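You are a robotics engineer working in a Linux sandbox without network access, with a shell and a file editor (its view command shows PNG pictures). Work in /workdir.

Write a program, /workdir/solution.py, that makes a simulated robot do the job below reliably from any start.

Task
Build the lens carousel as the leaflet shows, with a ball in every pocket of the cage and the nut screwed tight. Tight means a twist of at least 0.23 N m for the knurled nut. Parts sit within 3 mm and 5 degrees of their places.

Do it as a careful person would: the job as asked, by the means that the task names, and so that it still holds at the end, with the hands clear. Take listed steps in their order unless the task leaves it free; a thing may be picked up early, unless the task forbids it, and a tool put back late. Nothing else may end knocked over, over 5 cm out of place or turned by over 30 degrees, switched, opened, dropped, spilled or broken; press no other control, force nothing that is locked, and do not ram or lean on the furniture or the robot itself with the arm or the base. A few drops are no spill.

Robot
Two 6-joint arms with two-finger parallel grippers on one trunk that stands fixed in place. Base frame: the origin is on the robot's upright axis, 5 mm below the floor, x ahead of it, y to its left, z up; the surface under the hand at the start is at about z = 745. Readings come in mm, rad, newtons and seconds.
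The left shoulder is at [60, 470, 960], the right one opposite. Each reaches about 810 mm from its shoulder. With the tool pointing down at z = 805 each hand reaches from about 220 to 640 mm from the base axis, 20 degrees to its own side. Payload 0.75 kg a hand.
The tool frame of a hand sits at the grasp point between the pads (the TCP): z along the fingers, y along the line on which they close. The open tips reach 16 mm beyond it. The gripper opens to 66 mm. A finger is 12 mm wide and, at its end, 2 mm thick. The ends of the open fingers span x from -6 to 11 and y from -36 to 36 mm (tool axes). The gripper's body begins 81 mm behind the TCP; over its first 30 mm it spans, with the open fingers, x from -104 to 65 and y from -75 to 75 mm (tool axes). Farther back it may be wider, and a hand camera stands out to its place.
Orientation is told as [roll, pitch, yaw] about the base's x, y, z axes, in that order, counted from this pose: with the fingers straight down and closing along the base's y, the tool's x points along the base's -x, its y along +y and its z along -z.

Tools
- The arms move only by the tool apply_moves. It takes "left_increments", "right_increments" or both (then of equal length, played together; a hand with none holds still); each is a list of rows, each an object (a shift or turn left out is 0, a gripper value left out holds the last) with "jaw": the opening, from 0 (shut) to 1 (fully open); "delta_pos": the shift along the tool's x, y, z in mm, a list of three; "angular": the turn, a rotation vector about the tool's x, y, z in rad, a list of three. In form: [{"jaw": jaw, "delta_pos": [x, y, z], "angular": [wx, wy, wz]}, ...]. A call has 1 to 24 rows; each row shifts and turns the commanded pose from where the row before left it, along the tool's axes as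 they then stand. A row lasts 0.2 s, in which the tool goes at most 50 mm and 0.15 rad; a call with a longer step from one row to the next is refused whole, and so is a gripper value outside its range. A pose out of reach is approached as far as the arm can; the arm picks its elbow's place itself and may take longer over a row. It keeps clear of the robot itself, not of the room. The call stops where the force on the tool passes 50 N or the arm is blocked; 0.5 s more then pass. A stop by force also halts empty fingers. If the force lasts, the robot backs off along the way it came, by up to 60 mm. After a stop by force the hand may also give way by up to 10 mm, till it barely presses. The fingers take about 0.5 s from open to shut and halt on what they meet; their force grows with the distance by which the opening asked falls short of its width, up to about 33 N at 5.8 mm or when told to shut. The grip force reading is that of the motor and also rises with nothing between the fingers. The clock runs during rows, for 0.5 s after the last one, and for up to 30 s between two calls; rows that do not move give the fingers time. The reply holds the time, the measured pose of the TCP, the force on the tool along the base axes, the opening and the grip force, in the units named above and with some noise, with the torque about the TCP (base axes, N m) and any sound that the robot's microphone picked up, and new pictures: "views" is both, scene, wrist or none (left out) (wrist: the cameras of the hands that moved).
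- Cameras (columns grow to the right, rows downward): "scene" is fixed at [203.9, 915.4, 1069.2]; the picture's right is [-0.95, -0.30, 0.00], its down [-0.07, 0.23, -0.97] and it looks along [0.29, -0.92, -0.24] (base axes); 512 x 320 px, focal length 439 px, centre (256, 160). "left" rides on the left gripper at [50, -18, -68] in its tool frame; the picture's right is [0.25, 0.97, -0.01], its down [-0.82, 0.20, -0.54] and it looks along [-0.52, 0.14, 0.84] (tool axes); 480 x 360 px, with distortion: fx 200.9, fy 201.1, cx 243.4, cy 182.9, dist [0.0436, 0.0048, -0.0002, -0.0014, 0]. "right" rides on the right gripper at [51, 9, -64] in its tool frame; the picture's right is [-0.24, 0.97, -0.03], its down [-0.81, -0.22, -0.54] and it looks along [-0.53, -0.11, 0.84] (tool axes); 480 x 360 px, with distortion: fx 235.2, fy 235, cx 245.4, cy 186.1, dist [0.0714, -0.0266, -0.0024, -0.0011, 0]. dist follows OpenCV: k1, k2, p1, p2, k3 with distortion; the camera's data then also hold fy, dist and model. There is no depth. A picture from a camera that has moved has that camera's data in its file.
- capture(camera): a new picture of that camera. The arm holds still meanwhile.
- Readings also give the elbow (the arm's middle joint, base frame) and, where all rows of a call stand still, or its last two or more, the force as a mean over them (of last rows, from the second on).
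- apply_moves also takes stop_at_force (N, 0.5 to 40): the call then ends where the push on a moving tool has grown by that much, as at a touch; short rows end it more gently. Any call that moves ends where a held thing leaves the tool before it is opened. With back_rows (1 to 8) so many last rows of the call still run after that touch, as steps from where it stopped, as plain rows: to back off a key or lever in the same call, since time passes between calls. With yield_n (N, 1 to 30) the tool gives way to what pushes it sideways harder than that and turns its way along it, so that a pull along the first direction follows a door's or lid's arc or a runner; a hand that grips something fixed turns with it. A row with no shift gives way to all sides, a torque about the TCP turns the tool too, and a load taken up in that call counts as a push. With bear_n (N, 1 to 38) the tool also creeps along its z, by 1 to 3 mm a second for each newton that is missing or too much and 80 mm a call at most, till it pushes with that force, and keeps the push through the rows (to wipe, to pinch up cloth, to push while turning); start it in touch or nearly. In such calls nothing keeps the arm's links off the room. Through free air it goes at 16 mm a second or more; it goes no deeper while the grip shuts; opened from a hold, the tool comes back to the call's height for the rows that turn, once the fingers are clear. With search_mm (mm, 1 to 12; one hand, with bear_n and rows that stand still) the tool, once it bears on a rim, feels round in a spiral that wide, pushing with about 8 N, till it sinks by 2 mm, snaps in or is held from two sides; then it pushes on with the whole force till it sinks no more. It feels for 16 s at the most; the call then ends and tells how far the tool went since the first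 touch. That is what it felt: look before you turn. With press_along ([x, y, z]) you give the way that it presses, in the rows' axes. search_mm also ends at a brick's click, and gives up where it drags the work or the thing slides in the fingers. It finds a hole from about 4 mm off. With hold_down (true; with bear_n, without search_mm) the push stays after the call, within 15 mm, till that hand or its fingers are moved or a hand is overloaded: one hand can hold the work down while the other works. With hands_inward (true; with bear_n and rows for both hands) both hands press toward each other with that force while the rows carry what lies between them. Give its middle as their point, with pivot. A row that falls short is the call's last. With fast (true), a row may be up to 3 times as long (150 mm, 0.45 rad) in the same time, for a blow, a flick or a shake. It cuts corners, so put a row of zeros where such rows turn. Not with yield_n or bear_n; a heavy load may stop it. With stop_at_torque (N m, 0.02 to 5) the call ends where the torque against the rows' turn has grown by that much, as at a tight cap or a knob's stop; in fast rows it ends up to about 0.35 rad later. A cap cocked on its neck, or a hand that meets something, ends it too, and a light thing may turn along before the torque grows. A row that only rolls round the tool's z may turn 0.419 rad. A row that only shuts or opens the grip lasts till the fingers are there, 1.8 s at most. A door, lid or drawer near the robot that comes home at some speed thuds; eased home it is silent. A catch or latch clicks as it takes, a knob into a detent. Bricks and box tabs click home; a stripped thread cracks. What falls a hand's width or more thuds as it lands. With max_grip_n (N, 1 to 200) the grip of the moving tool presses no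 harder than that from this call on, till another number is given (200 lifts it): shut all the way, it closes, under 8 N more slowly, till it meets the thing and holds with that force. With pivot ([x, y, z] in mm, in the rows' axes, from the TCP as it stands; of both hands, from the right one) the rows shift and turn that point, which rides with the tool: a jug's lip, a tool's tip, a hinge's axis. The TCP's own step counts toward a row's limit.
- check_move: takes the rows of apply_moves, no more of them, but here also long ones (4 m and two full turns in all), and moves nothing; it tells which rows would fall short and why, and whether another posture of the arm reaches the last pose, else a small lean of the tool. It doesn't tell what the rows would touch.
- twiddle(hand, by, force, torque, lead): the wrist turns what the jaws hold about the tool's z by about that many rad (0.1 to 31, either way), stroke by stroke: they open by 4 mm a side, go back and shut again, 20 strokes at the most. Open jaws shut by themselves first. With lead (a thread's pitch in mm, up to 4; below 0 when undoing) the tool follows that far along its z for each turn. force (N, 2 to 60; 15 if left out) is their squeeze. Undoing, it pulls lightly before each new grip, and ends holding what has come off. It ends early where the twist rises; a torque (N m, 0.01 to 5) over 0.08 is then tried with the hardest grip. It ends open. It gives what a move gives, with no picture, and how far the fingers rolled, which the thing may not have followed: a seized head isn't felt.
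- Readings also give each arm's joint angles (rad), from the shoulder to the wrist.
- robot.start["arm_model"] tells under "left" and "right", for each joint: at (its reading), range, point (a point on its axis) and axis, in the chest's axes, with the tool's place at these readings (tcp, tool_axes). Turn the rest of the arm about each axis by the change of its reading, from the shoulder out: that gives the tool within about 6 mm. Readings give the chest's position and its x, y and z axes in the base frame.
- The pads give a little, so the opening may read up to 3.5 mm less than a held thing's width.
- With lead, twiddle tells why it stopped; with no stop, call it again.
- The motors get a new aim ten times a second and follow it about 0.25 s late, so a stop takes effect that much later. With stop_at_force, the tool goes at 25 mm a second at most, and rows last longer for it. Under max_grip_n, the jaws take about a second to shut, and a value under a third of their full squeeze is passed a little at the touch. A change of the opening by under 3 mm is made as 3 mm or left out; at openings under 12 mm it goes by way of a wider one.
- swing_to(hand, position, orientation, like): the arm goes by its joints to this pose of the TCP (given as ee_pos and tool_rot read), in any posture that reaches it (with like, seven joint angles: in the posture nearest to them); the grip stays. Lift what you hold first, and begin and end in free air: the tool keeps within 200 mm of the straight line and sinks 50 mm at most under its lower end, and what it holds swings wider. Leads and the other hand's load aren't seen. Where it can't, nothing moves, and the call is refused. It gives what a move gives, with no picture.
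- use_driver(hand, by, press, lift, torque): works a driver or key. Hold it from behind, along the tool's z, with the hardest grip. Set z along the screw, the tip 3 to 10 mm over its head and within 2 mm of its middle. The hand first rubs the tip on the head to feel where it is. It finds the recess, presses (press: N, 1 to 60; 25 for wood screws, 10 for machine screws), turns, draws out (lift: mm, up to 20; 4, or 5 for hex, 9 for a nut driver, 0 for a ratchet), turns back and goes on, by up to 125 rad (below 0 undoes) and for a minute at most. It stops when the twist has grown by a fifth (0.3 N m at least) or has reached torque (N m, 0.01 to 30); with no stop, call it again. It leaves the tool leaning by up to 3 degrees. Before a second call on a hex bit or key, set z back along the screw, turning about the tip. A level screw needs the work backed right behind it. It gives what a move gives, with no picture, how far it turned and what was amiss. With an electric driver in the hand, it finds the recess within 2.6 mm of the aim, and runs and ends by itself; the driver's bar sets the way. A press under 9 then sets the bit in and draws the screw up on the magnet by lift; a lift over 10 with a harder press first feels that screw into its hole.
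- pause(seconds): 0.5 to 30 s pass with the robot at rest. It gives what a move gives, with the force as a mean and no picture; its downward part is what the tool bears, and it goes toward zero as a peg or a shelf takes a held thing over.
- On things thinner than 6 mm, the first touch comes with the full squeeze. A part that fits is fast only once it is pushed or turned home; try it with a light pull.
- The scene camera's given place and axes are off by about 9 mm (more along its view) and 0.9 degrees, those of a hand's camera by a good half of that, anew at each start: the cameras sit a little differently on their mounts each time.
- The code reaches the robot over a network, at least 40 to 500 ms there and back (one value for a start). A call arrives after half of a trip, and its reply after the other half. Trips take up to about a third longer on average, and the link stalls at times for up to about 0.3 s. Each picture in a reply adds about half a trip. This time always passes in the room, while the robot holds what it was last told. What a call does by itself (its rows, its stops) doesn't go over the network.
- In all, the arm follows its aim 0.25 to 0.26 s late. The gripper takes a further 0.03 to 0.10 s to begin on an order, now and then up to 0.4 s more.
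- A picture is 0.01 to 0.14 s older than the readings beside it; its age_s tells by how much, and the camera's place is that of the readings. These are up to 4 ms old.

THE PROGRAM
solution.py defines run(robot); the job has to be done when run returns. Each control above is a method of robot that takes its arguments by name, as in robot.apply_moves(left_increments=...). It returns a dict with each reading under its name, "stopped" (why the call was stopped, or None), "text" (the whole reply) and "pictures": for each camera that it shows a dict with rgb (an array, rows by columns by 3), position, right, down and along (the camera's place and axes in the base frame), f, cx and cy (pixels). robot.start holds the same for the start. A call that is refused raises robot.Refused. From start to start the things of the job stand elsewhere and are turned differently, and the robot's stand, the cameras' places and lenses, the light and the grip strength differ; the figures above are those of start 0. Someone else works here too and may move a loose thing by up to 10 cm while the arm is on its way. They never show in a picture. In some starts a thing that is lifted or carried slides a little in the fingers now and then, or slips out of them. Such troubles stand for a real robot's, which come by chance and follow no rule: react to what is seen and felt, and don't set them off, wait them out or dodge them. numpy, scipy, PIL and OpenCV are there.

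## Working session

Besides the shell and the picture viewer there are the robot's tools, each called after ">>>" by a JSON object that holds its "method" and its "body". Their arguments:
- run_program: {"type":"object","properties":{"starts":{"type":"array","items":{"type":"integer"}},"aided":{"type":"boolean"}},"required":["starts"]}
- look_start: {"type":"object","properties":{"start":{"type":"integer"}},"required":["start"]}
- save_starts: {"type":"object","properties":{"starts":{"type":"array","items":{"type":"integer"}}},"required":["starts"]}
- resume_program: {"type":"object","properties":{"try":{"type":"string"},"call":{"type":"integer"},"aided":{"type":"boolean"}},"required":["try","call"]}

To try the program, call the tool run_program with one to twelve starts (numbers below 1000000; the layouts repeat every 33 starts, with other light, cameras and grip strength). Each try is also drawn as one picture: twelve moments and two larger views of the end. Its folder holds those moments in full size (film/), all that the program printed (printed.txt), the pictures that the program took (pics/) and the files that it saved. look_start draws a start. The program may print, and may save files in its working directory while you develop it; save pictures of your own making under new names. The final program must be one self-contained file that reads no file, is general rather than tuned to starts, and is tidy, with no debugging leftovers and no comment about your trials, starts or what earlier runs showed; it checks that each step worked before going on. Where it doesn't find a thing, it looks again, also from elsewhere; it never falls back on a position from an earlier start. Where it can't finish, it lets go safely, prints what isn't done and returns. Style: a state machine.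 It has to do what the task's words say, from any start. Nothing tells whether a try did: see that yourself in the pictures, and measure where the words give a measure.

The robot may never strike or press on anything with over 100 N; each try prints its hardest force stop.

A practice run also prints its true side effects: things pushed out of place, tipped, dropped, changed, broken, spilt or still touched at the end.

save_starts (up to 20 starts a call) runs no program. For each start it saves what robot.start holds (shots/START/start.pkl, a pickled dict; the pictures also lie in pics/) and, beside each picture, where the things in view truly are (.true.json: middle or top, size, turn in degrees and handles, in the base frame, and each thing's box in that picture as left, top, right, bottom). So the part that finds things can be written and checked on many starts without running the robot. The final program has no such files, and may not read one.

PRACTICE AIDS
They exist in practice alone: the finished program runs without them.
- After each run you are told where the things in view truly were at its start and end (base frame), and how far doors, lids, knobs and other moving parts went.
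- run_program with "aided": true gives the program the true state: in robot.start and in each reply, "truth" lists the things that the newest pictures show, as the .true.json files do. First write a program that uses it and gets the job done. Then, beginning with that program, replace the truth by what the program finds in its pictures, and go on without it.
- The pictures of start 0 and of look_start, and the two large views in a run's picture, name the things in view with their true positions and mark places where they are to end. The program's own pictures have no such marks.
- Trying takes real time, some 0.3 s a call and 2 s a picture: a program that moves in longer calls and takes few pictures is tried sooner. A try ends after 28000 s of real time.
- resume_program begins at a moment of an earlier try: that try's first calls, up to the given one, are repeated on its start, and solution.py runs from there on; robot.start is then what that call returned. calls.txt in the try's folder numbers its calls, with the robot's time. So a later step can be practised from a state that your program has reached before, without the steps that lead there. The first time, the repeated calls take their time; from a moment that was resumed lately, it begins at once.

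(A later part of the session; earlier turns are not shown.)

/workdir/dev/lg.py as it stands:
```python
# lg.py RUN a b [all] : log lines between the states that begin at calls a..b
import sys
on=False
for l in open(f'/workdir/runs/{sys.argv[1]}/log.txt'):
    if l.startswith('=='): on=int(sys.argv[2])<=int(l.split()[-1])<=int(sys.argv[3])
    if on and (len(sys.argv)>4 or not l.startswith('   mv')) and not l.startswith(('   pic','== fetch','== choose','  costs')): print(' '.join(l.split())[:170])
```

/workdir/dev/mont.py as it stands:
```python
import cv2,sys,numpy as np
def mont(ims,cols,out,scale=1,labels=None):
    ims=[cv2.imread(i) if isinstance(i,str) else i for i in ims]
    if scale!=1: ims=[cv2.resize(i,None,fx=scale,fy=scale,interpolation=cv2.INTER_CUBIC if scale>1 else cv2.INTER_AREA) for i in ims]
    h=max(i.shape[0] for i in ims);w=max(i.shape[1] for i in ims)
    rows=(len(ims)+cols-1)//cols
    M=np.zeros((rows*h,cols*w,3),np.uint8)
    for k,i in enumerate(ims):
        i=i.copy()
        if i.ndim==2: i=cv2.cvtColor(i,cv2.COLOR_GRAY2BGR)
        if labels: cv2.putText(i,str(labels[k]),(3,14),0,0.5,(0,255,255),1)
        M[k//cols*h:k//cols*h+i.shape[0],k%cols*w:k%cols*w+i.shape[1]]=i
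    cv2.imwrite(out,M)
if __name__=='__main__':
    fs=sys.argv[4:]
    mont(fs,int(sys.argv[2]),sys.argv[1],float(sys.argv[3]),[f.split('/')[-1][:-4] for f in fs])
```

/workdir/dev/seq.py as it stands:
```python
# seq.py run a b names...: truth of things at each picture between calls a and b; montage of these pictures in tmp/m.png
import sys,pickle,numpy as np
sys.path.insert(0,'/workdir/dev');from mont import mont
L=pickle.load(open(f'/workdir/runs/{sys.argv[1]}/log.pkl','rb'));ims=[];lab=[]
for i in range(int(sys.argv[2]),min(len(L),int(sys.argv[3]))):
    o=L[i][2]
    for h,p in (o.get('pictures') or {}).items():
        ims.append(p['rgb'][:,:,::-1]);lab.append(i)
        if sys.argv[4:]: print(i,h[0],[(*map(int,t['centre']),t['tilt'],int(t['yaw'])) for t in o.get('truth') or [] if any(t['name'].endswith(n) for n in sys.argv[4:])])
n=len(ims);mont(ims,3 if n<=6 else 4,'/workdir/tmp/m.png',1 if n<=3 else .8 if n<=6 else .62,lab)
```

View /workdir/runs/035_start125/film.png

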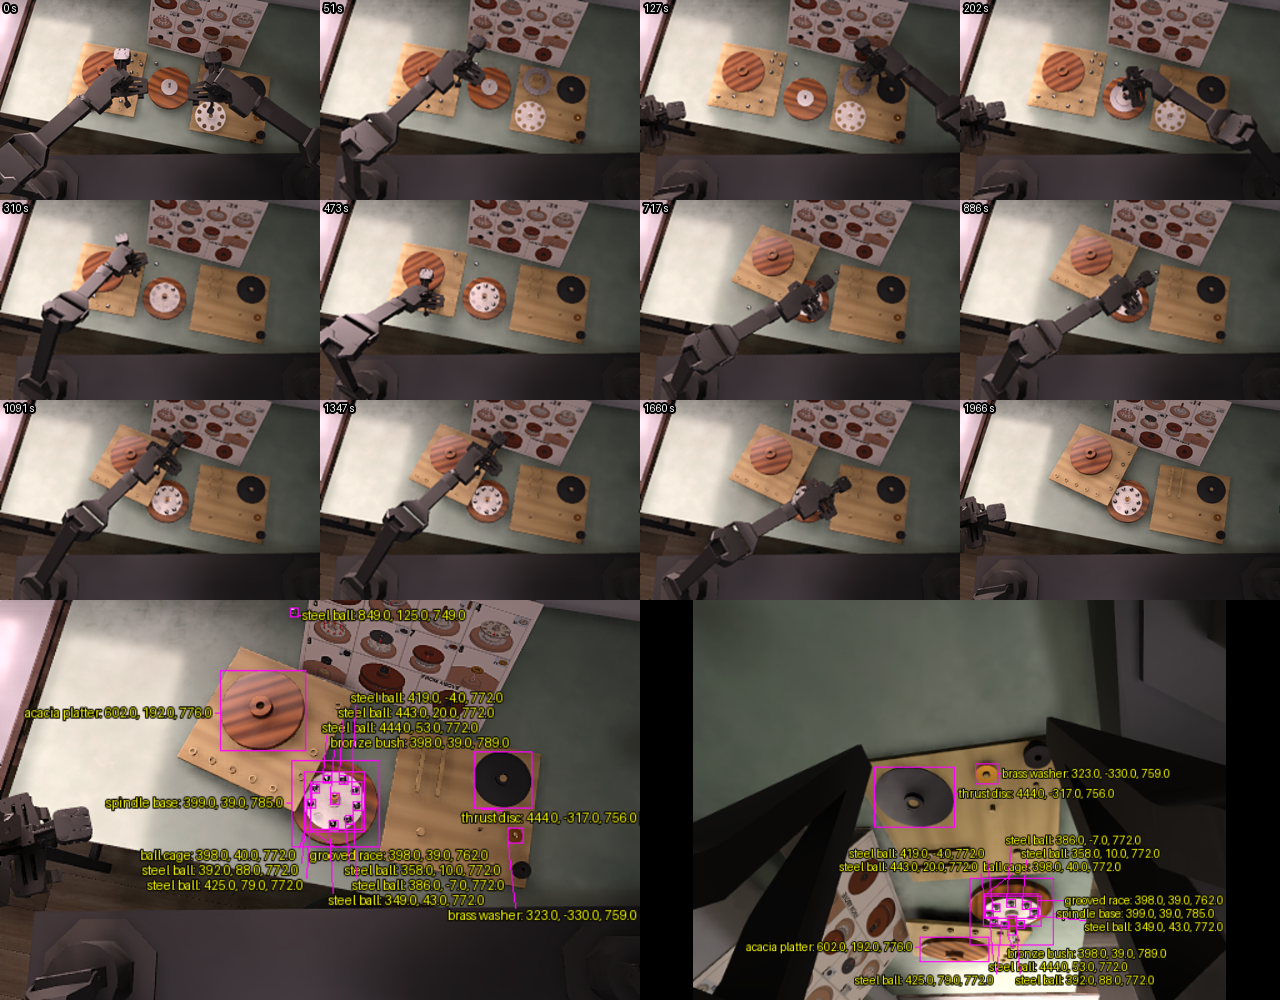

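```bash
cd /workdir && python dev/lg.py 035_start125 325 358 a | cut -c1-150; python dev/seq.py 035_start125 330 360
```

```text
== inspect left ball 456.4 329
mv l [369.8 56. 861.2] e [ 0.2 -1.5 -0.2] trim [ 1.6 -1.7 5.5] F [3.9, -5.6, -0.9] 66.1
mv l [415.7 94.7 861.2] e [3.4 2.2 0.8] trim [ 1.5 -0.6 5.6] F [2.4, -1.9, -1.6] 66.1
stack [416.7 47.1 740.8] moved [-0.5 0.6 0.1] 0.77 []
pockets 116 132 20 17 16 183 157 122 83
== take left ball 461.8 334
mv l [354.8 265.7 788. ] e [-2.6 -3.1 5.4] trim [-0.9 -2.2 5.1] F [2.4, -2.6, -1.8] 66.1
mv l [384.7 317.7 788. ] e [ 0.2 -0.3 0.9] trim [0.9 0. 1.3] F [-1.3, 0.9, 1.0] 66.1
close ball [389. 278.4 744.8] d [ 4. -4.6 7.5] 0.0 0.36 lead 0.2 []
plan 0.15 [-12.7 0. 100. ]
mv l [389. 278.4 782.8] e [-1.4 1.2 -1.8] trim [0.8 0.2 0.6] F [-1.5, 1.9, 0.6] 26.0
mv l [389. 278.4 776.7] e [ 1.5 -0.4 0.6] trim [ 1.8 -0.6 1.9] F [1.2, 0.8, 2.1] 26.0
mv l [389. 278.4 764.7] e [-0.5 -0.8 -0.2] trim [ 0.8 -0.3 1.5] F [0.5, -0.8, 1.8] 26.0
mv l [389. 278.4 749.3] e [-1.3 -0.4 0.3] trim [ 1. -0. 1.6] F [-3.0, 0.9, 2.1] 26.0
grip ball -1.1 e [-0.7 0.1 0.3]
mv l [389. 278.4 779.3] e [-1.5 2.6 -4.5] trim [1.5 0.1 1.6] F [1.4, 0.6, -6.5] 16.2
load ball [-0.1 -0.1 0.4] at [-0.9 -0.1 5.3] tilt 0.5 score 0.2 [388.3 280.8 769.6] []
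== drop_in left ball 475.9 346
mv l [387.4 281. 787.6] e [-1.1 1.3 -1.2] trim [ 2.6 -1.7 4.7] F [1.2, 0.8, -7.0] 16.2
mv l [432.3 93.3 799.6] e [ 0.7 -1.7 2.4] trim [ 3.3 -2.7 5.6] F [-4.5, 4.4, -0.7] 12.9
load ball [ 0.1 -0.6 0.3] at [-0.6 -0.6 5.2] tilt 0.36 score 0.35 [432.7 90.7 796.9] []
stack [411.8 23.9 740.8] moved [ -4.9 -23.1 -0. ] 0.32 []
!! TROUBLE the base is not to be seen
== recover left ball 480.9 349
mv l [388.4 279.1 788. ] e [ 1.8 -2.1 2.8] trim [ 2.8 -1.5 3.9] F [3.3, -2.1, -2.5] 12.9
mv l [388.4 279.1 779.9] e [-0.5 -0.3 0.8] trim [1.6 0. 1.9] F [1.2, -0.9, 0.1] 12.9
mv l [388.4 279.1 759.9] e [-1.3 0.5 -0.7] trim [1.9 0.2 1.4] F [-2.8, 1.2, 0.7] 12.9
mv l [388.4 279.1 749.9] e [-1.5 1.2 -2.2] trim [2.4 0. 1.6] F [0.2, -1.2, 1.2] 12.9 press 2
mv l [387.4 280.5 840.8] e [0.8 1.1 0.7] trim [2.4 0. 1.6] F [-1.0, 0.3, -1.9] 21.8
== inspect left ball 489.7 355
mv l [415.2 95.3 861.3] e [-3. 1.6 -1.7] trim [ 1.8 -0.7 1.1] F [-4.5, 3.7, -0.3] 66.1
mv l [369.4 56.7 861.3] e [-1.4 -0.2 -1.4] trim [ 3.9 -1.8 2.3] F [-3.4, 5.0, 0.1] 66.1
stack [412.3 24.1 740.2] moved [ -4.4 -23. -0.6] 0.49 []
pockets 133 114 2 3 72 177 168 131 91
```

View /workdir/tmp/m.png

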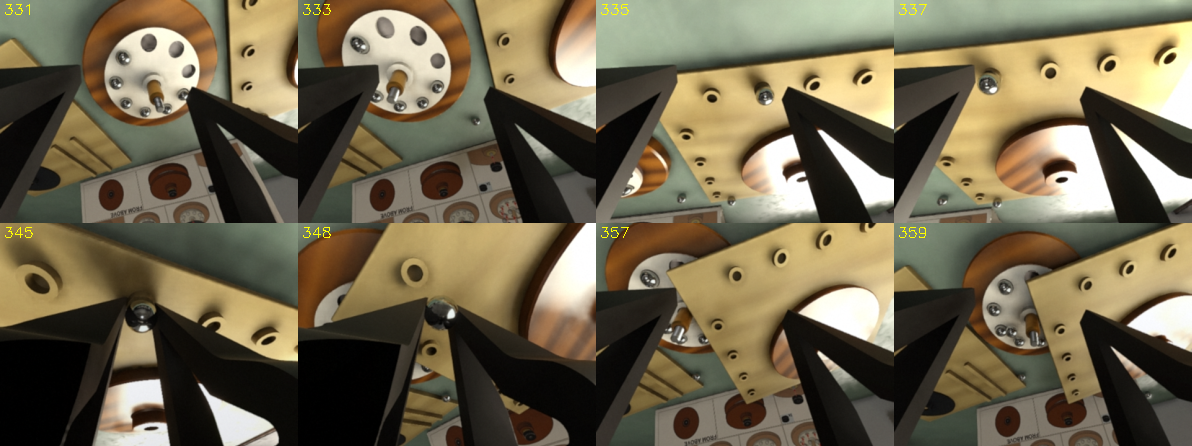

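```bash
cd /workdir && sed -n 1,400p src/c_parts.py
```

```text
# ---------------------------------------------------------------- parts

@dataclass(frozen=True)
class Kind:
    """A round part at nominal size."""
    name: str
    tubes: tuple  # coaxial bodies: outer radius, inner radius, bottom, top
    rims: tuple  # circles that show as edges: radius, height; the first two are the plainest
    colours: tuple = ()  # circles of known colour: radius, height, colour

    @property
    def radius(self):
        return self.tubes[0][0]

    @property
    def height(self):
        return self.tubes[-1][3]

    @property
    def wide(self):
        return self.radius > 50


# Lowest and highest brightness (against the picture's median), redness and yellowness.
WOOD = ((-1.2, 0.25, 0.25), (1.2, 1.0, 1.5))
STEEL = ((-1.5, -0.13, -0.2), (1.5, 0.15, 0.22))
WHITE = ((0.0, -0.12, -0.15), (2.0, 0.17, 0.27))
BLACK = ((-2.5, -0.12, -0.17), (-0.35, 0.13, 0.2))
BRASS = ((-1.2, 0.0, 0.85), (1.4, 0.5, 2.5))
BRONZE = ((-1.2, 0.26, 0.38), (1.2, 0.8, 1.2))
MIRRORING_BRONZE = ((-1.2, 0.1, 0.2), (1.2, 0.8, 1.2))

BASE = Kind("base", ((85, 0, 0, 15), (32.7, 0, 15, 22), (4, 0, 22, 83.5)),
            ((85, 15), (32, 22.2), (85, 0), (32.7, 15), (3.2, 83.5)), ((60, 15, WOOD), (22, 22, STEEL)))
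RACE = Kind("race", ((56, 33.5, 0, 6),),
            ((56, 6), (33.5, 6), (56, 0), (33.5, 0)), ((38, 6, STEEL), (52, 6, STEEL)))
BUSH = Kind("bush", ((8, 4.5, 0, 43.5),),
            ((8, 42), (4.5, 43.5), (8, 0)), ((8, 22, MIRRORING_BRONZE), (6.2, 43.5, BRONZE)))
CAGE = Kind("cage", ((58, 8.5, 0, 4.5), (14, 8.5, 4.5, 13)),
            ((58, 4.5), (8.5, 13), (58, 0), (14, 13)), ((27, 4.5, WHITE),))
BALL = Kind("ball", ((8, 0, 2, 14),),
            ((8, 8), (5.7, 12)), ((3.5, 14, STEEL),))
DISC = Kind("disc", ((56, 8.5, 0, 2), (14, 8.5, 2, 11.5)),
            ((56, 2), (8.5, 11.5), (56, 0), (14, 11.5)), ((24, 2, STEEL), (45, 2, STEEL)))
PLATTER = Kind("platter", ((85, 8.5, 0, 11.5), (22.5, 8.5, 11.5, 25.5)),
               ((85, 11.5), (8.5, 25.5), (85, 0), (22, 25.5)), ((55, 11.5, WOOD), (15, 25.5, WOOD)))
WASHER = Kind("washer", ((14, 4.8, 0, 3),),
              ((14, 3), (4.8, 3), (14, 0), (4.8, 0)), ((9.5, 3, BRASS),))
NUT = Kind("nut", ((16, 4, 0, 15.8),),
           ((16, 15.8), (4, 15.8), (16, 0)), ((10, 15.8, BLACK),))
POCKETS, POCKET_CIRCLE, POCKET_RADIUS = 9, 45.0, 8.7
BALL_FACE = lattice(*[np.linspace(-6, 6, 11)] * 2)


def circle(radius, height):
    """Points round a horizontal circle, and its tangents."""
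    angles = np.linspace(0, 2 * np.pi, int(18 + 0.8 * radius), endpoint=False)
    return radius * direction(angles) + height * UP, direction(angles + np.pi / 2)


@lru_cache(maxsize=None)
def skin(kind):
    rings = []
    for outer, inner, bottom, top in kind.tubes:
        rings += [circle(radius, top)[0] for radius in np.arange(outer, inner, -9.0)]
        rings += [circle(outer, height)[0][::2] for height in np.arange(bottom, top - 3, 7.0)]
    return np.vstack(rings)


def ball_outline(eye):
    """A polished ball's silhouette and the horizon that it mirrors."""
    middle = BALL.radius * UP
    sight = (eye - middle) / np.linalg.norm(eye - middle)
    across = np.linalg.svd(sight[None])[2][[1, 2, 0]]
    points, tangents = circle(BALL.radius, 0)
    horizon = sight + points / BALL.radius - 0.08 * UP
    horizon *= BALL.radius / np.linalg.norm(horizon, axis=1, keepdims=True)
    onward = np.roll(horizon, -1, 0) - np.roll(horizon, 1, 0)
    return np.vstack([points @ across, horizon]) + middle, np.vstack([tangents @ across, onward])


def likeness(tones, colour):
    """1 for tones within the colour's range, falling to 0 outside it."""
    outside = (tones - np.clip(tones, *colour)) / [0.3, 0.1, 0.15]
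    return np.exp(-(outside ** 2).sum(-1))


@dataclass(eq=False)
class Part:
    """A part somewhere in the room; its foot is the middle of its underside."""
    kind: Kind
    foot: np.ndarray
    size: float
    axes: np.ndarray = field(default_factory=lambda: np.eye(3))
    score: float = 0.0

    @property
    def tilt(self):
        return np.arccos(np.clip(self.axes[2, 2], -1, 1))

    def world(self, points):
        return self.foot + self.size * points @ self.axes.T

    def local(self, points):
        return (points - self.foot) @ self.axes / self.size

    def changed(self, x):
        """Shifted (mm), turned (hundredths of a rad) and grown (percent)."""
        return replace(self, foot=self.foot + x[:3], axes=turn(x[3:6] / 100) @ self.axes,
                       size=self.size * (1 + x[6] / 100))

    def moved(self, shift):
        return replace(self, foot=self.foot + shift)

    def tipped(self, slant):
        """Leaning by this turn from the upright, with the middle of its top where it is."""
        axes = turn(slant)
        return replace(self, foot=self.foot + self.size * self.kind.height * (self.axes - axes)[:, 2], axes=axes)

    def surface(self):
        """Points all over the part."""
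        return self.world(skin(self.kind))

    def distance(self, points):
        """About how far the points are from the part, its holes counted as solid."""
        points = self.local(points)
        return self.size * np.min([np.max([flat(points) - radius, bottom - points[..., 2], points[..., 2] - top], 0)
                                   for radius, _, bottom, top in self.kind.tubes], 0)

    def pockets(self):
        """Middles of the cage's pockets at its upper face, in its own frame."""
        return POCKET_CIRCLE * direction(np.arange(POCKETS) * 2 * np.pi / POCKETS) + CAGE.tubes[0][3] * UP

    def outline(self, eye):
        """Edge points and their tangents as seen from the eye, in the part's own frame."""
        eye = self.local(eye)
        if self.kind is BALL:
            return ball_outline(eye)
        curves = [circle(*rim) for rim in self.kind.rims]
        for radius, _, bottom, top in self.kind.tubes:
            if top - bottom > 20 and flat(eye) > radius:
                heights = np.arange(bottom + 2, top - 2, 2.5)[:, None] * UP
                for angle in bearing(eye) + np.array([-1, 1]) * np.arccos(radius / flat(eye)):
                    curves.append((radius * direction(angle) + heights, np.tile(UP, (len(heights), 1))))
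        if self.kind is CAGE:
            points, tangents = circle(POCKET_RADIUS, 0)
            curves += [(points[::2] + middle, tangents[::2]) for middle in self.pockets()]
        return tuple(np.vstack(column) for column in zip(*curves))

    def hides(self, points, eye):
        """Which of the points this part covers from the eye."""
        points = self.local(points)
        sight = self.local(eye) - points
        nearest = -(points[:, :2] * sight[:, :2]).sum(1) / (flat(sight) ** 2 + 1e-9)
        covered = np.zeros(len(points), bool)
        for outer, inner, bottom, top in self.kind.tubes:
            enter, leave = np.sort(np.clip([(z - points[:, 2]) / (sight[:, 2] + 1e-9)
                                            for z in (bottom + 0.1, top - 0.1)], 0, 1), 0)
            radii = [flat(points + t[:, None] * sight) for t in (enter, leave, np.clip(nearest, enter, leave))]
            covered |= (leave > enter) & (radii[2] < outer - 0.1) & (np.maximum(*radii[:2]) > inner + 0.1)
        return covered

    def visible(self, view, others=()):
        """The outline's points that show in a view: own frame, pixels and picture normals."""
        points, tangents = self.outline(view.eye)
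        world = self.world(points)
        pixels = view.pixels(world)
        shown = (sample(view.clear, pixels) > 0) & ((world - view.eye) @ view.axes[:, 2] > 20)
        for part in (*others, self):
            if shown.any() and (part is not self or self.kind is not BALL):
                shown &= ~part.hides(world, view.eye)
        normal = normals(pixels, view.pixels(self.world(points + 0.1 * tangents)))
        return points[shown], pixels[shown], normal[shown]


def edge_agreement(view, pixels, normal, spacing=1.0):
    """Near 1 where the picture has a clear edge across the normal, about 0 on plain or busy ground."""
    along = normal[..., ::-1] * [1, -1]
    across, lengthwise = (((view.tones(pixels + spacing * d) - view.tones(pixels - spacing * d)) ** 2).sum(-1)
                          for d in (normal, along))
    return (across - lengthwise) / (across + lengthwise + 0.01)


def nearest_edges(view, pixels, normal, reach):
    """The best edge within reach along each normal, and how far to trust it."""
    offsets = np.arange(-reach, reach + 0.01, 0.25)
    normal, along = normal[:, None], (normal[:, ::-1] * [1, -1])[:, None]
    line = pixels[:, None] + normal * offsets[:, None]
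    before, after = (np.mean([sample(view.colour, line + side * normal + a * along) for a in (-1, 0, 1)], 0)
                     for side in (-0.7, 0.7))
    rise = np.linalg.norm((after - before) / before.mean(1, keepdims=True) @ TONES.T, axis=2)
    peaks = np.zeros_like(rise)
    peaks[:, 1:-1] = rise[:, 1:-1] * (rise[:, 1:-1] >= np.maximum(rise[:, :-2], rise[:, 2:]))
    best = (peaks * np.exp(-(offsets / reach) ** 2)).argmax(1)
    index = np.arange(len(pixels))
    return line[index, best], np.clip(peaks[index, best] / 0.12, 0, 1) ** 2


def fit(part, views, others=(), shift=5.0, rise=5.0, tilt=0.0, grow=0.0, reaches=(5, 3, 2, 1.5)):
    """Fits a part to the edges in the views; the arguments tell how far off it may be."""
    spread = np.array([shift, shift, rise, 100 * tilt, 100 * tilt, 10 * (part.kind is CAGE), 100 * grow]) + 1e-3
    x = np.zeros(7)
    for reach in reaches:
        sights = [(view, *part.changed(x).visible(view, others)) for view in views]
        matches = [(view, points, normal, *nearest_edges(view, pixels, normal, reach))
                   for view, points, pixels, normal in sights if len(points) > 5]
        if not matches:
            return replace(part, score=0.0)

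        def misses(y):
            trial = part.changed(y)
            return np.concatenate([((view.pixels(trial.world(points)) - edges) * normal).sum(1)
                                   for view, points, normal, edges, _ in matches])

        trust = 0.2 * np.concatenate([match[-1] for match in matches])
        for _ in range(2):
            x = robust_step(misses, x, trust, reach / 3, spread ** -2.0)
    part = part.changed(x)
    agreement = np.concatenate([edge_agreement(view, *part.visible(view, others)[1:]) for view, *_ in matches])
    part.score = agreement.sum() / (len(agreement) + 5)
    return part


def snap(part, views, shifts, others=()):
    """The part moved by that one of the shifts at which its outline agrees best with the views."""
    total = np.zeros(len(shifts))
    for view in views:
        points, _, normal = part.visible(view, others)
        some = slice(None, None, len(points) // 120 + 1)
        for batch in np.array_split(np.arange(len(shifts)), len(shifts) // 1000 + 1):
            pixels = view.pixels(part.world(points[some]) + shifts[batch, None])
            total[batch] += (edge_agreement(view, pixels, normal[some], 1.5) * sample(view.clear, pixels)).sum(1)
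    return part.moved(shifts[(total - 0.01 * np.linalg.norm(shifts, axis=1)).argmax()])


def shifts_within(sideways, upright, step):
    across, up = (step * np.arange(-round(span / step), round(span / step) + 1) for span in (sideways, upright / 1.5))
    return lattice(across, across, 1.5 * up)


def best_views(part, views, count=6):
    """The views that show the most of a part, from near and from above."""
    def merit(view):
        sight = view.eye - part.foot
        return len(part.visible(view)[0]) * sight[2] ** 2 / np.linalg.norm(sight) ** 3

    return sorted(views, key=merit)[-count:]


def colour_match(part, views, others=()):
    """How well the part's least fitting face has its colour, in the better half of the views."""
    matches = []
    for radius, height, colour in part.kind.colours:
        points, values = part.world(circle(radius, height)[0]), []
        for view in views:
            pixels = view.pixels(points)
            shown = sample(view.clear, pixels) > 0
            for other in (*others, part):
                shown &= ~other.hides(points, view.eye)
            if shown.sum() > 3:
                values.append(likeness(view.tones(pixels[shown]), colour).mean())
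        matches.append(np.mean(sorted(values)[len(values) // 2:]) if values else 0.0)
    return min(matches)


def ball_faces(ball, views, others):
    """The brightness over the ball's face in each view that shows all of it, and that camera's acuity."""
    for view in views:
        sight = (view.eye - ball.foot) / np.linalg.norm(view.eye - ball.foot)
        points = ball.world(7 * UP) + ball.size * BALL_FACE @ np.linalg.svd(sight[None])[2][1:]
        pixels = view.pixels(points)
        hidden = any(other.hides(points + 8 * sight, view.eye).any() for other in others)
        if sample(view.clear, pixels).all() and not hidden:
            yield view.tones(pixels)[:, 0], view.camera.acuity


def sparkle(ball, views, others, unseen):
    """The fine contrast where a ball would be, about 1 for a ball; the last argument stands in if it is hidden."""
    return np.mean([np.median(abs(cv2.Laplacian(face.reshape(11, 11), -1).ravel()[flat(BALL_FACE) < 4.4])) / acuity
                    for face, acuity in ball_faces(ball, views, others)] or unseen)


def glint(ball, views, others):
    """1 where a ball's highlight shows, 0 on dull things such as the empty cups that the balls come in."""
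    faces = [face[flat(BALL_FACE) < 6] for face, _ in ball_faces(ball, views, others)]
    return np.interp(np.mean([face.max() - np.percentile(face, 75) for face in faces] or 0.16), [0.1, 0.22], [0, 1])


def turned_to_pockets(cage, views):
    """The cage turned about its axis so that its pockets lie on those in the views."""
    def agreement(trial):
        return sum(edge_agreement(view, *trial.visible(view)[1:], spacing=2.0).sum() for view in views)

    steps = np.linspace(-np.pi / POCKETS, np.pi / POCKETS, 20, endpoint=False)
    return max((replace(cage, axes=cage.axes @ turn(angle * UP)) for angle in steps), key=agreement)


class TopView:
    """Several views blended on horizontal planes; what lies in a plane shows sharply in it."""

    def __init__(self, views, low, high, cell):
        self.views, self.low, self.cell = views, np.array(low[:2], float), cell
        self.coarse = np.ceil((np.array(high[:2]) - self.low) / (8 * cell)).astype(int)
        self.planes = {}

    def place(self, index, z):
        return at_height(self.low + self.cell * np.array(index), z)

    def pixels(self, points):
        return ((points[..., :2] - self.low) / self.cell)[..., ::-1]

    def plane(self, z):
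        """Tones, edge directions (as doubled angles) and coverage at about this height."""
        z = 4 * round(z / 4)
        if z not in self.planes:
            grid = lattice(*(start + self.cell * (8 * np.arange(n) + 3.5) for start, n in zip(self.low, self.coarse)),
                           [z]).reshape(*self.coarse, 3)
            total, cover = 1e-9, 1e-9
            for view in self.views:
                sight = view.eye - grid
                steep = (sight[..., 2] / np.linalg.norm(sight, axis=2)) ** 8 * (200 / sight[..., 2]) ** 2
                maps = cv2.resize(np.dstack([view.pixels(grid), steep]).astype(np.float32), None, fx=8, fy=8)
                soft = cv2.blur(view.clear.astype(np.float32), (31, 31), borderType=cv2.BORDER_CONSTANT)
                image = np.dstack([view.colour / view.level, np.clip(2 * soft - 1, 0, 1) * view.clear])
                values = sample(image, maps[..., :2])
                weight = values[..., 3:] * maps[..., 2:]
                total, cover = total + weight * values[..., :3], cover + weight
            tones = np.log(total / cover) @ TONES.T
            seen = cv2.erode((cover[..., 0] > 0.003).astype(np.uint8), np.ones((3, 3)))
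            gx, gy = (cv2.Sobel(tones, -1, *order, scale=0.25) for order in ((0, 1), (1, 0)))
            xx, yy, xy = (gx * gx).sum(2), (gy * gy).sum(2), (gx * gy).sum(2)
            self.planes[z] = tones, np.array([xx - yy, 2 * xy]) * (seen / (xx + yy + 0.005)), seen
        return self.planes[z]

    def ring(self, radius):
        """A ring's weights, and the directions that edges along it have."""
        steps = self.cell * np.arange(-int(radius / self.cell) - 2, int(radius / self.cell) + 3)
        offsets = steps[:, None] + 1j * steps
        weights = np.exp(-((abs(offsets) - radius) / self.cell) ** 2)
        doubled = 2 * np.angle(offsets)
        return weights / weights.sum(), np.array([np.cos(doubled), np.sin(doubled)])

    def response(self, kind, z, size):
        """How much each spot looks like the part, standing at height z."""
        shape = 0
        for radius, height in kind.rims[:2]:
            weights, directions = self.ring(radius * size)
            for channel, along in zip(self.plane(z + height * size)[1], directions):
                shape = shape + cv2.filter2D(channel, -1, weights * along) / 2
        radius, height, colour = kind.colours[-1]
        tones, _, seen = self.plane(z + height * size)
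        return shape * (0.2 + cv2.filter2D(likeness(tones, colour) * seen, -1, self.ring(radius * size)[0]))

    def candidates(self, kind, levels, sizes, count):
        """The likeliest places for a part, the best first."""
        options = lattice(levels, sizes)
        best, choice = 0.0, 0
        for index, option in enumerate(options):
            response = self.response(kind, *option)
            best, choice = np.maximum(best, response), np.where(response > best, index, choice)
        window = np.ones((2 * int(min(kind.radius, 30) / self.cell) + 1,) * 2)
        peaks = np.argwhere((best == cv2.dilate(best, window)) & (best > 0.08))
        parts = []
        for i, j in sorted(peaks, key=lambda peak: -best[tuple(peak)])[:count]:
            z, size = options[choice[i, j]]
            parts.append(Part(kind, self.place((i, j), z), size, score=best[i, j]))
        return parts


def match(guess, views, others, sideways, upright, tilt=0.0, grow=0.0):
    """Fits a part near a guess and scores it by its edges and its colour."""
    part = snap(guess, views, shifts_within(sideways, upright, 1.5), others)
    if part.kind is CAGE:
        part = turned_to_pockets(part, views)
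    part = fit(part, views, others, rise=upright / 2, tilt=tilt, grow=grow,
               reaches=(8, 5, 3, 2, 1.5) if part.kind.wide else (5, 3, 2, 1.5) if tilt else (3, 2, 1.5))
    colour = colour_match(part, views, others)
    if part.kind is BALL:
        polish = min(1, sparkle(part, views[-3:], others, 1.0) / 0.8) * glint(part, views[-3:], others)
        part.score *= colour ** 2 * polish
    else:
        part.score *= np.sqrt(colour)
    return part


def confirm(guess, views, others=(), sideways=6.0, upright=6.0, grow=0.0):
    """The best match near a guess; the nut may also lean steeply on the edge of a board."""
    views, kind = best_views(guess, views), guess.kind
    if kind is not NUT:
        return match(guess, views, others, sideways, upright, 0.1 * (kind.wide and kind is not BASE), grow)
    level = match(guess.tipped(np.zeros(3)), views, others, sideways, upright)
    slants = 0.3 * direction(np.arange(8) * np.pi / 4) if 0.2 < level.score < 0.72 else []
    leaning = [match(level.tipped(slant), views, others, 4.5, 4.5, 0.1) for slant in slants]
    return max([level] + [part for part in leaning if part.tilt > 0.12 and part.score > level.score + 0.06],
               key=lambda part: part.score)


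def plausible(part, strictness=1.0):
    return part.score > strictness * (0.26 if part.kind is BALL else 0.48)
```

```bash
cd /workdir && cat src/d_scene.py dev/off.py
```

```text
# ---------------------------------------------------------------- the table

# The order of assembly, and the height of each part's foot over the table once it is seated.
SEATS = {RACE: 16.0, BUSH: 22.0, CAGE: 22.0, BALL: 20.5, DISC: 36.5, PLATTER: 39.0, WASHER: 65.5, NUT: 68.5}
TABLE_AREA = (170, -620), (800, 740)
TABLE_HEIGHTS = np.arange(720, 770, 8)
LEAFLET_WIDTH = 415.0
PERCHES = np.array([0, 9, 16])  # heights at which things lie: the table, a board, rails or a peg
SPARKLE_LIMIT = 0.43  # between an empty pocket and a filled one
MOST_TRIES = 3  # at one place, between two surveys


def leaflet_points(spots, table, width=0.0):
    """Points wherever a leaflet of this width may be, from the spots of its print that were seen above the table."""
    spots = spots[(spots[:, 2] > table + 55) & (spots[:, 2] < table + 300) & (flat(spots) < 1000)]
    if len(spots) < 30:
        return spots
    corners = spots[np.random.default_rng(0).integers(len(spots), size=(200, 3))]
    faces = np.cross(corners[:, 1] - corners[:, 0], corners[:, 2] - corners[:, 0]) + 1e-9
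    faces /= np.linalg.norm(faces, axis=1, keepdims=True)
    inside = abs(spots @ faces.T - (corners[:, 0] * faces).sum(1)) < 4
    best = inside.sum(0).argmax()
    spots, sideways = spots[inside[:, best]], direction(bearing(faces[best]) + np.pi / 2)
    uphill, middle = np.cross(faces[best], sideways), spots.mean(0)
    if abs(uphill[2]) < 0.3:
        return spots
    extent = (spots - middle) @ sideways
    margin, heights = max(width - np.ptp(extent), 0), np.arange(0, 280, 12) + table - middle[2]
    grid = lattice(np.linspace(extent.min() - margin, extent.max() + margin, 42), heights)
    return middle + grid @ [sideways, uphill / uphill[2]]


class Scene:
    """Where things are: the base, the parts stacked on it, the loose parts and the leaflet."""

    def __init__(self, top, spots):
        guesses = top.candidates(BASE, TABLE_HEIGHTS, np.arange(0.9, 1.11, 0.02), 3)
        bases = [base for base in (confirm(guess, top.views, grow=0.03) for guess in guesses) if plausible(base)]
        if not bases:
            raise Trouble("the base is not to be seen")
        self.base = max(bases, key=lambda base: base.score)
        self.size, self.top = self.base.size, top
        self.leaflet, self.printed = leaflet_points(spots, self.table, LEAFLET_WIDTH), leaflet_points(spots, self.table)
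        self.outline = self.table_outline()
        top.planes.clear()
        self.stack, self.loose = [], []
        self.tried = []  # the parts that a hand has gone for since the last survey
        self.leeway = 5.0  # how far beyond the table's outline a part may seem to lie
        self.room = None
        self.cage_axes, self.filled = np.eye(3), np.zeros(POCKETS, bool)
        self.sparkle_limits = np.full(POCKETS, SPARKLE_LIMIT)

    @property
    def table(self):
        return self.base.foot[2]

    @property
    def missing(self):
        return [kind for kind in SEATS if kind not in self.stack]

    def seat(self, kind, height=None):
        """The part as it sits on the base, or with its foot at the given height on the spindle."""
        foot = self.base.world((SEATS[kind] if height is None else height) * UP)
        return Part(kind, foot, self.size, self.cage_axes if kind is CAGE else np.eye(3))

    def ball_seats(self):
        cage = self.seat(CAGE)
        return [self.seat(BALL).moved(at_height(middle - cage.foot, 0)) for middle in cage.world(cage.pockets())]

    def built(self):
        balls = [ball for ball, filled in zip(self.ball_seats(), self.filled) if filled]
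        return [self.base] + [self.seat(kind) for kind in self.stack if kind is not BALL] + balls

    def obstacles(self, without=None, stack=True):
        parts = self.built() * stack + [part for part in self.loose if part is not without]
        return np.vstack([self.leaflet, self.base.foot - 20 * UP] + [part.surface() for part in parts])

    def measure_stack(self, views, others=(), upright=3.0, guess=None):
        """Fits the base with all that is seated on it, also farther off where it fits badly; None if it is not seen."""
        layers = [(BASE, 0)] + [(kind, SEATS[kind]) for kind in self.stack if kind is not BALL]
        whole = Kind("stack", tuple((*tube[:2], tube[2] + z, tube[3] + z) for kind, z in layers for tube in kind.tubes),
                     tuple((radius, height + z) for kind, z in layers for radius, height in kind.rims))
        others = [*others, *(part for part in self.built() if part.kind is BALL),
                  *(part for part in self.loose if flat(part.foot - self.base.foot) < 100)]
        stack = Part(whole, self.base.foot if guess is None else at_height(guess, self.table), self.size)
        views = best_views(stack, views)

        def near(start):
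            start = snap(start, views, shifts_within(6, upright, 1.5), others)
            return fit(start, views, others, rise=upright / 3, reaches=(3, 2, 1.5))

        found = near(stack)
        if found.score < 0.55:
            found = max(found, near(snap(stack, views, shifts_within(120, 0, 2.5))), key=lambda part: part.score)
        log('  stack', found.foot, 'moved', found.foot - self.base.foot, found.score, truth('base'))  #D
        return found if found.score > 0.38 else None

    def locate_stack(self, views, others=(), upright=3.0, guess=None):
        """Notes where the base stands; False if it is not seen."""
        found = self.measure_stack(views, others, upright, guess)
        if found:
            self.base = replace(self.base, foot=found.foot)
        return bool(found)

    def seam(self, views):
        """The share of the boss's rim along which the thin, dark gap to a seated race shows."""
        radii = 33.1 + np.array([-2, -1, -0.5, 0, 0.5, 1, 2])[:, None, None]
        rings = self.base.world(radii * direction(np.arange(44) * np.pi / 22) + SEATS[BUSH] * UP)
        dark = []
        for view in views:
            pixels = view.pixels(rings)
            brightness = view.tones(pixels)[..., 0]
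            shown = sample(view.clear, pixels).all(0) & ~self.base.hides(rings[3] + UP, view.eye)
            dark += list((brightness[[0, -1]].min(0) - brightness[1:-1].min(0))[shown] > 0.03)
        log('  seam', np.mean(dark or 0), truth('race'))  #D
        return np.mean(dark or 0)

    def seated(self, kind, views):
        """The part as it is seen in its seat, or None; the nut may be anywhere on the thread."""
        if kind is RACE and self.seam(views) < 0.72:
            return None
        seat = self.seat(kind, 72 if kind is NUT else None)
        sideways, upright = (5.0, 11.0) if kind is NUT else (4.0, 4.5)
        part = snap(seat, views, shifts_within(1.5, upright, 0.75), self.built())
        if kind is CAGE:
            part = turned_to_pockets(part, views)
        part = fit(part, views, self.built(), 1, 1, 0.03 * kind.wide, reaches=(2, 1.5))
        miss = part.foot - seat.foot
        log('  seat?', kind.name, miss, np.degrees(part.tilt), part.score, colour_match(part, views, self.built()), truth(kind.name))  #D
        looks_right = part.score + 0.2 * colour_match(part, views, self.built()) > 0.58
        return part if looks_right and np.hypot(flat(miss) / sideways, (miss[2] - 0.8) / upright) < 1 else None

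    def hanging(self, kind, views):
        """The best match for a part that has got stuck on its way down to its seat."""
        heights = [SEATS[BUSH]] if kind is RACE else np.arange(BASE.height, SEATS[kind], -13)
        parts = [confirm(self.seat(kind, height), views, self.built(), 9, 9) for height in heights]
        log('  stuck?', [((p.foot - self.seat(kind).foot).round(), round(p.score, 2)) for p in parts])  #D
        return max(parts, key=lambda part: part.score)

    def find_stack(self, top):
        """Looks for the base, with all that is on it, all over the table."""
        self.top, self.leeway = top, self.leeway + 150
        kind = PLATTER if PLATTER in self.stack else replace(BASE, rims=BASE.rims[:1] * 2, colours=((72, 15, WOOD),))
        guesses = top.candidates(kind, [self.table + self.size * SEATS.get(kind, 0)], [self.size], 3)
        return any(self.locate_stack(top.views, guess=guess.foot) for guess in [self.base] + guesses)

    def read_cage(self, views, others=()):
        """Measures how the seated cage is turned; its pockets keep their numbers."""
        cage = turned_to_pockets(self.seat(CAGE), views)
        self.cage_axes = fit(cage, views, [*others, self.seat(BUSH)], 0.5, 0.5, reaches=(3, 2)).axes

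    def doubtful_pocket(self, views):
        """A pocket that does not look as filled or as empty as it is believed to be, with its sparkle, or None."""
        self.read_cage(views)
        seen = np.array([sparkle(ball, views, [self.base, self.seat(BUSH)], float(filled))
                         for ball, filled in zip(self.ball_seats(), self.filled)])
        log('  pockets', ' '.join(f'{int(100 * v)}{"*" * any(flat(np.array(t[:2]) - truth("cage")[0][:2] - (b.foot - self.base.foot)[:2]) < 7 for t in truth("l ball") if truth("cage"))}' for v, b in zip(seen, self.ball_seats())))  #D
        doubts = np.flatnonzero((seen > self.sparkle_limits) != self.filled)
        return (doubts[0], seen[doubts[0]]) if len(doubts) else None

    def note_pocket(self, index, seen, filled):
        """Takes over what was felt in a pocket that looked so; the same look raises no doubt again."""
        self.filled[index] = filled
        self.sparkle_limits[index] = min(SPARKLE_LIMIT, 0.7 * seen) if filled else max(SPARKLE_LIMIT, 1.3 * seen)

    def find(self, kind, top, perches=PERCHES):
        """Loose parts of a kind that show in a top view, the surest first."""
        wanted = POCKETS - self.filled.sum() if kind is BALL else 1
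        known = self.built() + [part for part in self.loose if part.kind is not BALL or kind is BALL]
        guesses = top.candidates(kind, self.table + self.size * perches, [self.size], 200)
        found = []
        for guess in [guess for guess in guesses if self.may_lie(guess, known)][:400 // kind.radius]:
            part = confirm(guess, top.views, self.near(guess))
            if plausible(part, 0.6 if kind is BALL else 0.85) and self.may_lie(part, known):
                found.append(part)
        found.sort(key=lambda part: -part.score)
        return [part for rank, part in enumerate(found) if self.may_lie(part, found[:rank])][:wanted]

    def may_lie(self, part, others):
        """Whether a part is in the open on the table, neither in nor under another, and not tried in vain."""
        column = part.world(np.arange(min(part.kind.height, 6), 40, 3)[:, None] * UP)
        return (self.on_table(part.foot) > -self.leeway and part.foot[0] > PLATFORM_FRONT
                and not self.screened(part.foot) and not self.pocketed(part) and self.tries(part) < MOST_TRIES
                and all(other.distance(column).min() > 0 for other in others))

    def pocketed(self, part):
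        seats = self.ball_seats() if part.kind is BALL and CAGE in self.stack else []
        return any(flat(part.foot - seat.foot) < 14 for seat in seats)

    def find_near(self, kind, views, spot):
        """Loose parts of a kind in close views of a spot, also on top of the wide parts there."""
        found = self.find(kind, TopView(views, spot - 85 - kind.radius, spot + 85 + kind.radius, 1.1))
        for shelf in self.built() + self.loose:
            if not found and shelf.kind.wide and flat(shelf.foot - spot) < 90:
                tops = (shelf.foot[2] - self.table) / self.size + np.array(shelf.kind.tubes)[:2, 3]
                found = [part for part in self.find(kind, TopView(views, shelf.foot - 110, shelf.foot + 110, 1.1), tops)
                         if shelf.distance(part.foot) < 3 + kind.radius / 3 and plausible(part)]
        return found

    def near(self, part):
        others = [other for other in self.built() + self.loose if other is not part]
        return [other for other in others if flat(other.foot - part.foot) < 130]

    def tries(self, part):
        return sum(other.kind is part.kind and flat(other.foot - part.foot) < 11 for other in self.tried)

    def screened(self, point):
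        """Whether the point lies under or behind the leaflet, where only its print can look like a part."""
        way = point - np.arange(0, 150, 10)[:, None] * direction(bearing(point))
        return (flat(self.printed[self.printed[:, 2] > self.table + 30, None] - way) < 9).any()

    def find_loose(self, top):
        """Looks for all parts that are still needed; one that does not show is taken to lie where it did."""
        before, self.loose, self.tried = self.loose, [], []
        for kind in sorted(self.missing, key=lambda kind: -kind.radius):
            self.loose += self.find(kind, top) or [part for part in before if part.kind is kind]
            log('  found', kind.name, [(p.foot.round().astype(int).tolist(), round(p.score, 2)) for p in self.loose if p.kind is kind])  #D
        self.room = self.free_room()
        top.planes.clear()

    def ground(self):
        """How the top view's tones differ from those of the table round the base, its edges and its coverage."""
        tones, edges, seen = self.top.plane(self.table + 2)
        return tones - np.median(sample(tones, self.top.pixels(self.base.world(circle(100, 0)[0]))), 0), edges, seen

    def table_outline(self):
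        change, _, seen = self.ground()
        alike = (abs(change) < [0.7, 0.1, 0.2]).all(2) & seen
        alike = cv2.morphologyEx(alike, cv2.MORPH_OPEN, np.ones((17, 17)))
        return (cv2.convexHull(np.argwhere(alike)) * self.top.cell + self.top.low).astype(np.float32)

    def on_table(self, point):
        """How far inside the table's edge the point lies."""
        return cv2.pointPolygonTest(self.outline, (float(point[0]), float(point[1])), True)

    def free_room(self):
        """A map of how far each spot of the bare table is from its edge and from all but the base."""
        change, edges, seen = self.ground()
        grid = np.moveaxis(np.indices(seen.shape), 0, -1) * self.top.cell + self.top.low
        distance = flat(grid - self.base.foot[:2]) / self.size
        bare = (change @ [0, 1, 0.6] < 0.2) & (seen > 0) & ((np.hypot(*edges) < 0.6) | (distance < 135))
        bare = cv2.morphologyEx(bare.astype(np.uint8), cv2.MORPH_CLOSE, np.ones((2, 2))) | (distance < BASE.radius + 12)
        for part in self.loose:
            bare &= flat(grid - part.foot[:2]) > part.kind.radius * self.size
        return self.top.cell * cv2.distanceTransform(np.pad(bare, 1), cv2.DIST_L2, 5)[1:-1, 1:-1]
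# offline harness: exec the sources, rebuild views from a log.pkl
import glob,pickle,types,sys,time
import numpy as np
sys.path.insert(0,'/workdir/dev')
from mont import mont
np.set_printoptions(precision=1,suppress=True,linewidth=220)
QUIET=[False]
def log(*a):
    if not QUIET[0]: print(*[round(float(x),2) if isinstance(x,(float,np.floating)) else x for x in a])
def truth(n): return ''
for _f in sorted(glob.glob('/workdir/src/[a-m]_*.py')): exec(compile(open(_f).read(),_f,'exec'))
def load(path,upto=None):
    L=pickle.load(open(f'/workdir/runs/{path}/log.pkl','rb'));rb=types.SimpleNamespace(start=L[0][2])
    arms=[Arm(rb,'right'),Arm(rb,'left')];cams={a.side:Camera(a) for a in arms};V=[];T={}
    for i,(n,k,o) in enumerate(L):
        if 'left_ee_pos' in o: last=o
        for h,p in (o.get('pictures') or {}).items():
            if h in cams:
                cams[h].arm.read(last);v=View(cams[h],p);v.call=i;v.truth=o.get('truth') or [];V.append(v)
                if len(V)<=22:
                  for t in v.truth:
                    nm=t['name'].split()[-1];c=np.r_[t['centre'][:2],t['foot_top_z'][0] if nm!='ball' and t['tilt']<2 else t['centre'][2]-t['size'][2]/2,t['tilt'],t['yaw'],t['size'][0]]
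                    if all(flat(c-d)>5 for d in T.setdefault(nm,[])): T[nm].append(c)
        if upto and len(V)>=upto: break
    return arms,cams,V,T
def calib(arms,cams,V):
    for c in cams.values(): c.fit_mount([v for v in V if v.camera is c])
    for v in V: v.update()
    return calibrate(arms,V)
def unview(d):
    v=View.__new__(View);v.camera=Camera.__new__(Camera);vars(v.camera).update(d["cam"]);v.camera.cast=d["cam"].get("cast",np.ones(3,np.float32));v.camera.acuity=d["cam"].get("acuity",0.3*(d["cam"].get("sharpness",.58)/.58)**1.5*(v.camera.focus[0]/220)**2.3);vars(v).update(d);v.colour=cv2.GaussianBlur(d["rgb"].astype(np.float32),(0,0),0.7)+25;return v
def unpart(t): return Part({k.name:k for k in GRIPS}[t[0]],*t[1:])
def studies(run,states=None):
    K={k.name:k for k in GRIPS}
    for d in pickle.load(open(f'/workdir/tmp/st_{run}.pkl','rb')):
        if states and d['state'] not in states: continue
        s=Scene.__new__(Scene);vars(s).update(d['scene']);s.base=unpart(s.base);s.stack=[K[n] for n in s.stack];s.loose=[unpart(p) for p in s.loose];s.tried=[];s.printed=d["scene"].get("printed",s.leaflet)
        V=[unview(v) for v in d['views']]
        for v in V: v.clear=v.camera.clear_pixels(v.opening)
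        T={}
        for v in V:
            for t in v.truth:
                nm=t['name'].split()[-1];c=np.r_[t['centre'][:2],t['foot_top_z'][0] if nm!='ball' and t['tilt']<2 else t['centre'][2]-t['size'][2]/2,t['tilt'],t['yaw'],t['size'][0]]
                if all(flat(c-e)>5 for e in T.setdefault(nm,[])): T[nm].append(c)
        yield types.SimpleNamespace(state=d['state'],point=d['point'],views=V,scene=s,T=T,run=run)
def balance(V,paper,casts=None):
    casts=casts or {}
    for side in ('left','right'):
        W=[v for v in V if v.side==side]
        if not W: continue
        c=W[0].camera
        for v in W: v.camera=c;v.locate=lambda:None
        if side in casts:
            c.cast=casts[side]
            for v in W: v.update()
        else: c.fit_cast(W,paper);casts[side]=c.cast
    return casts
```

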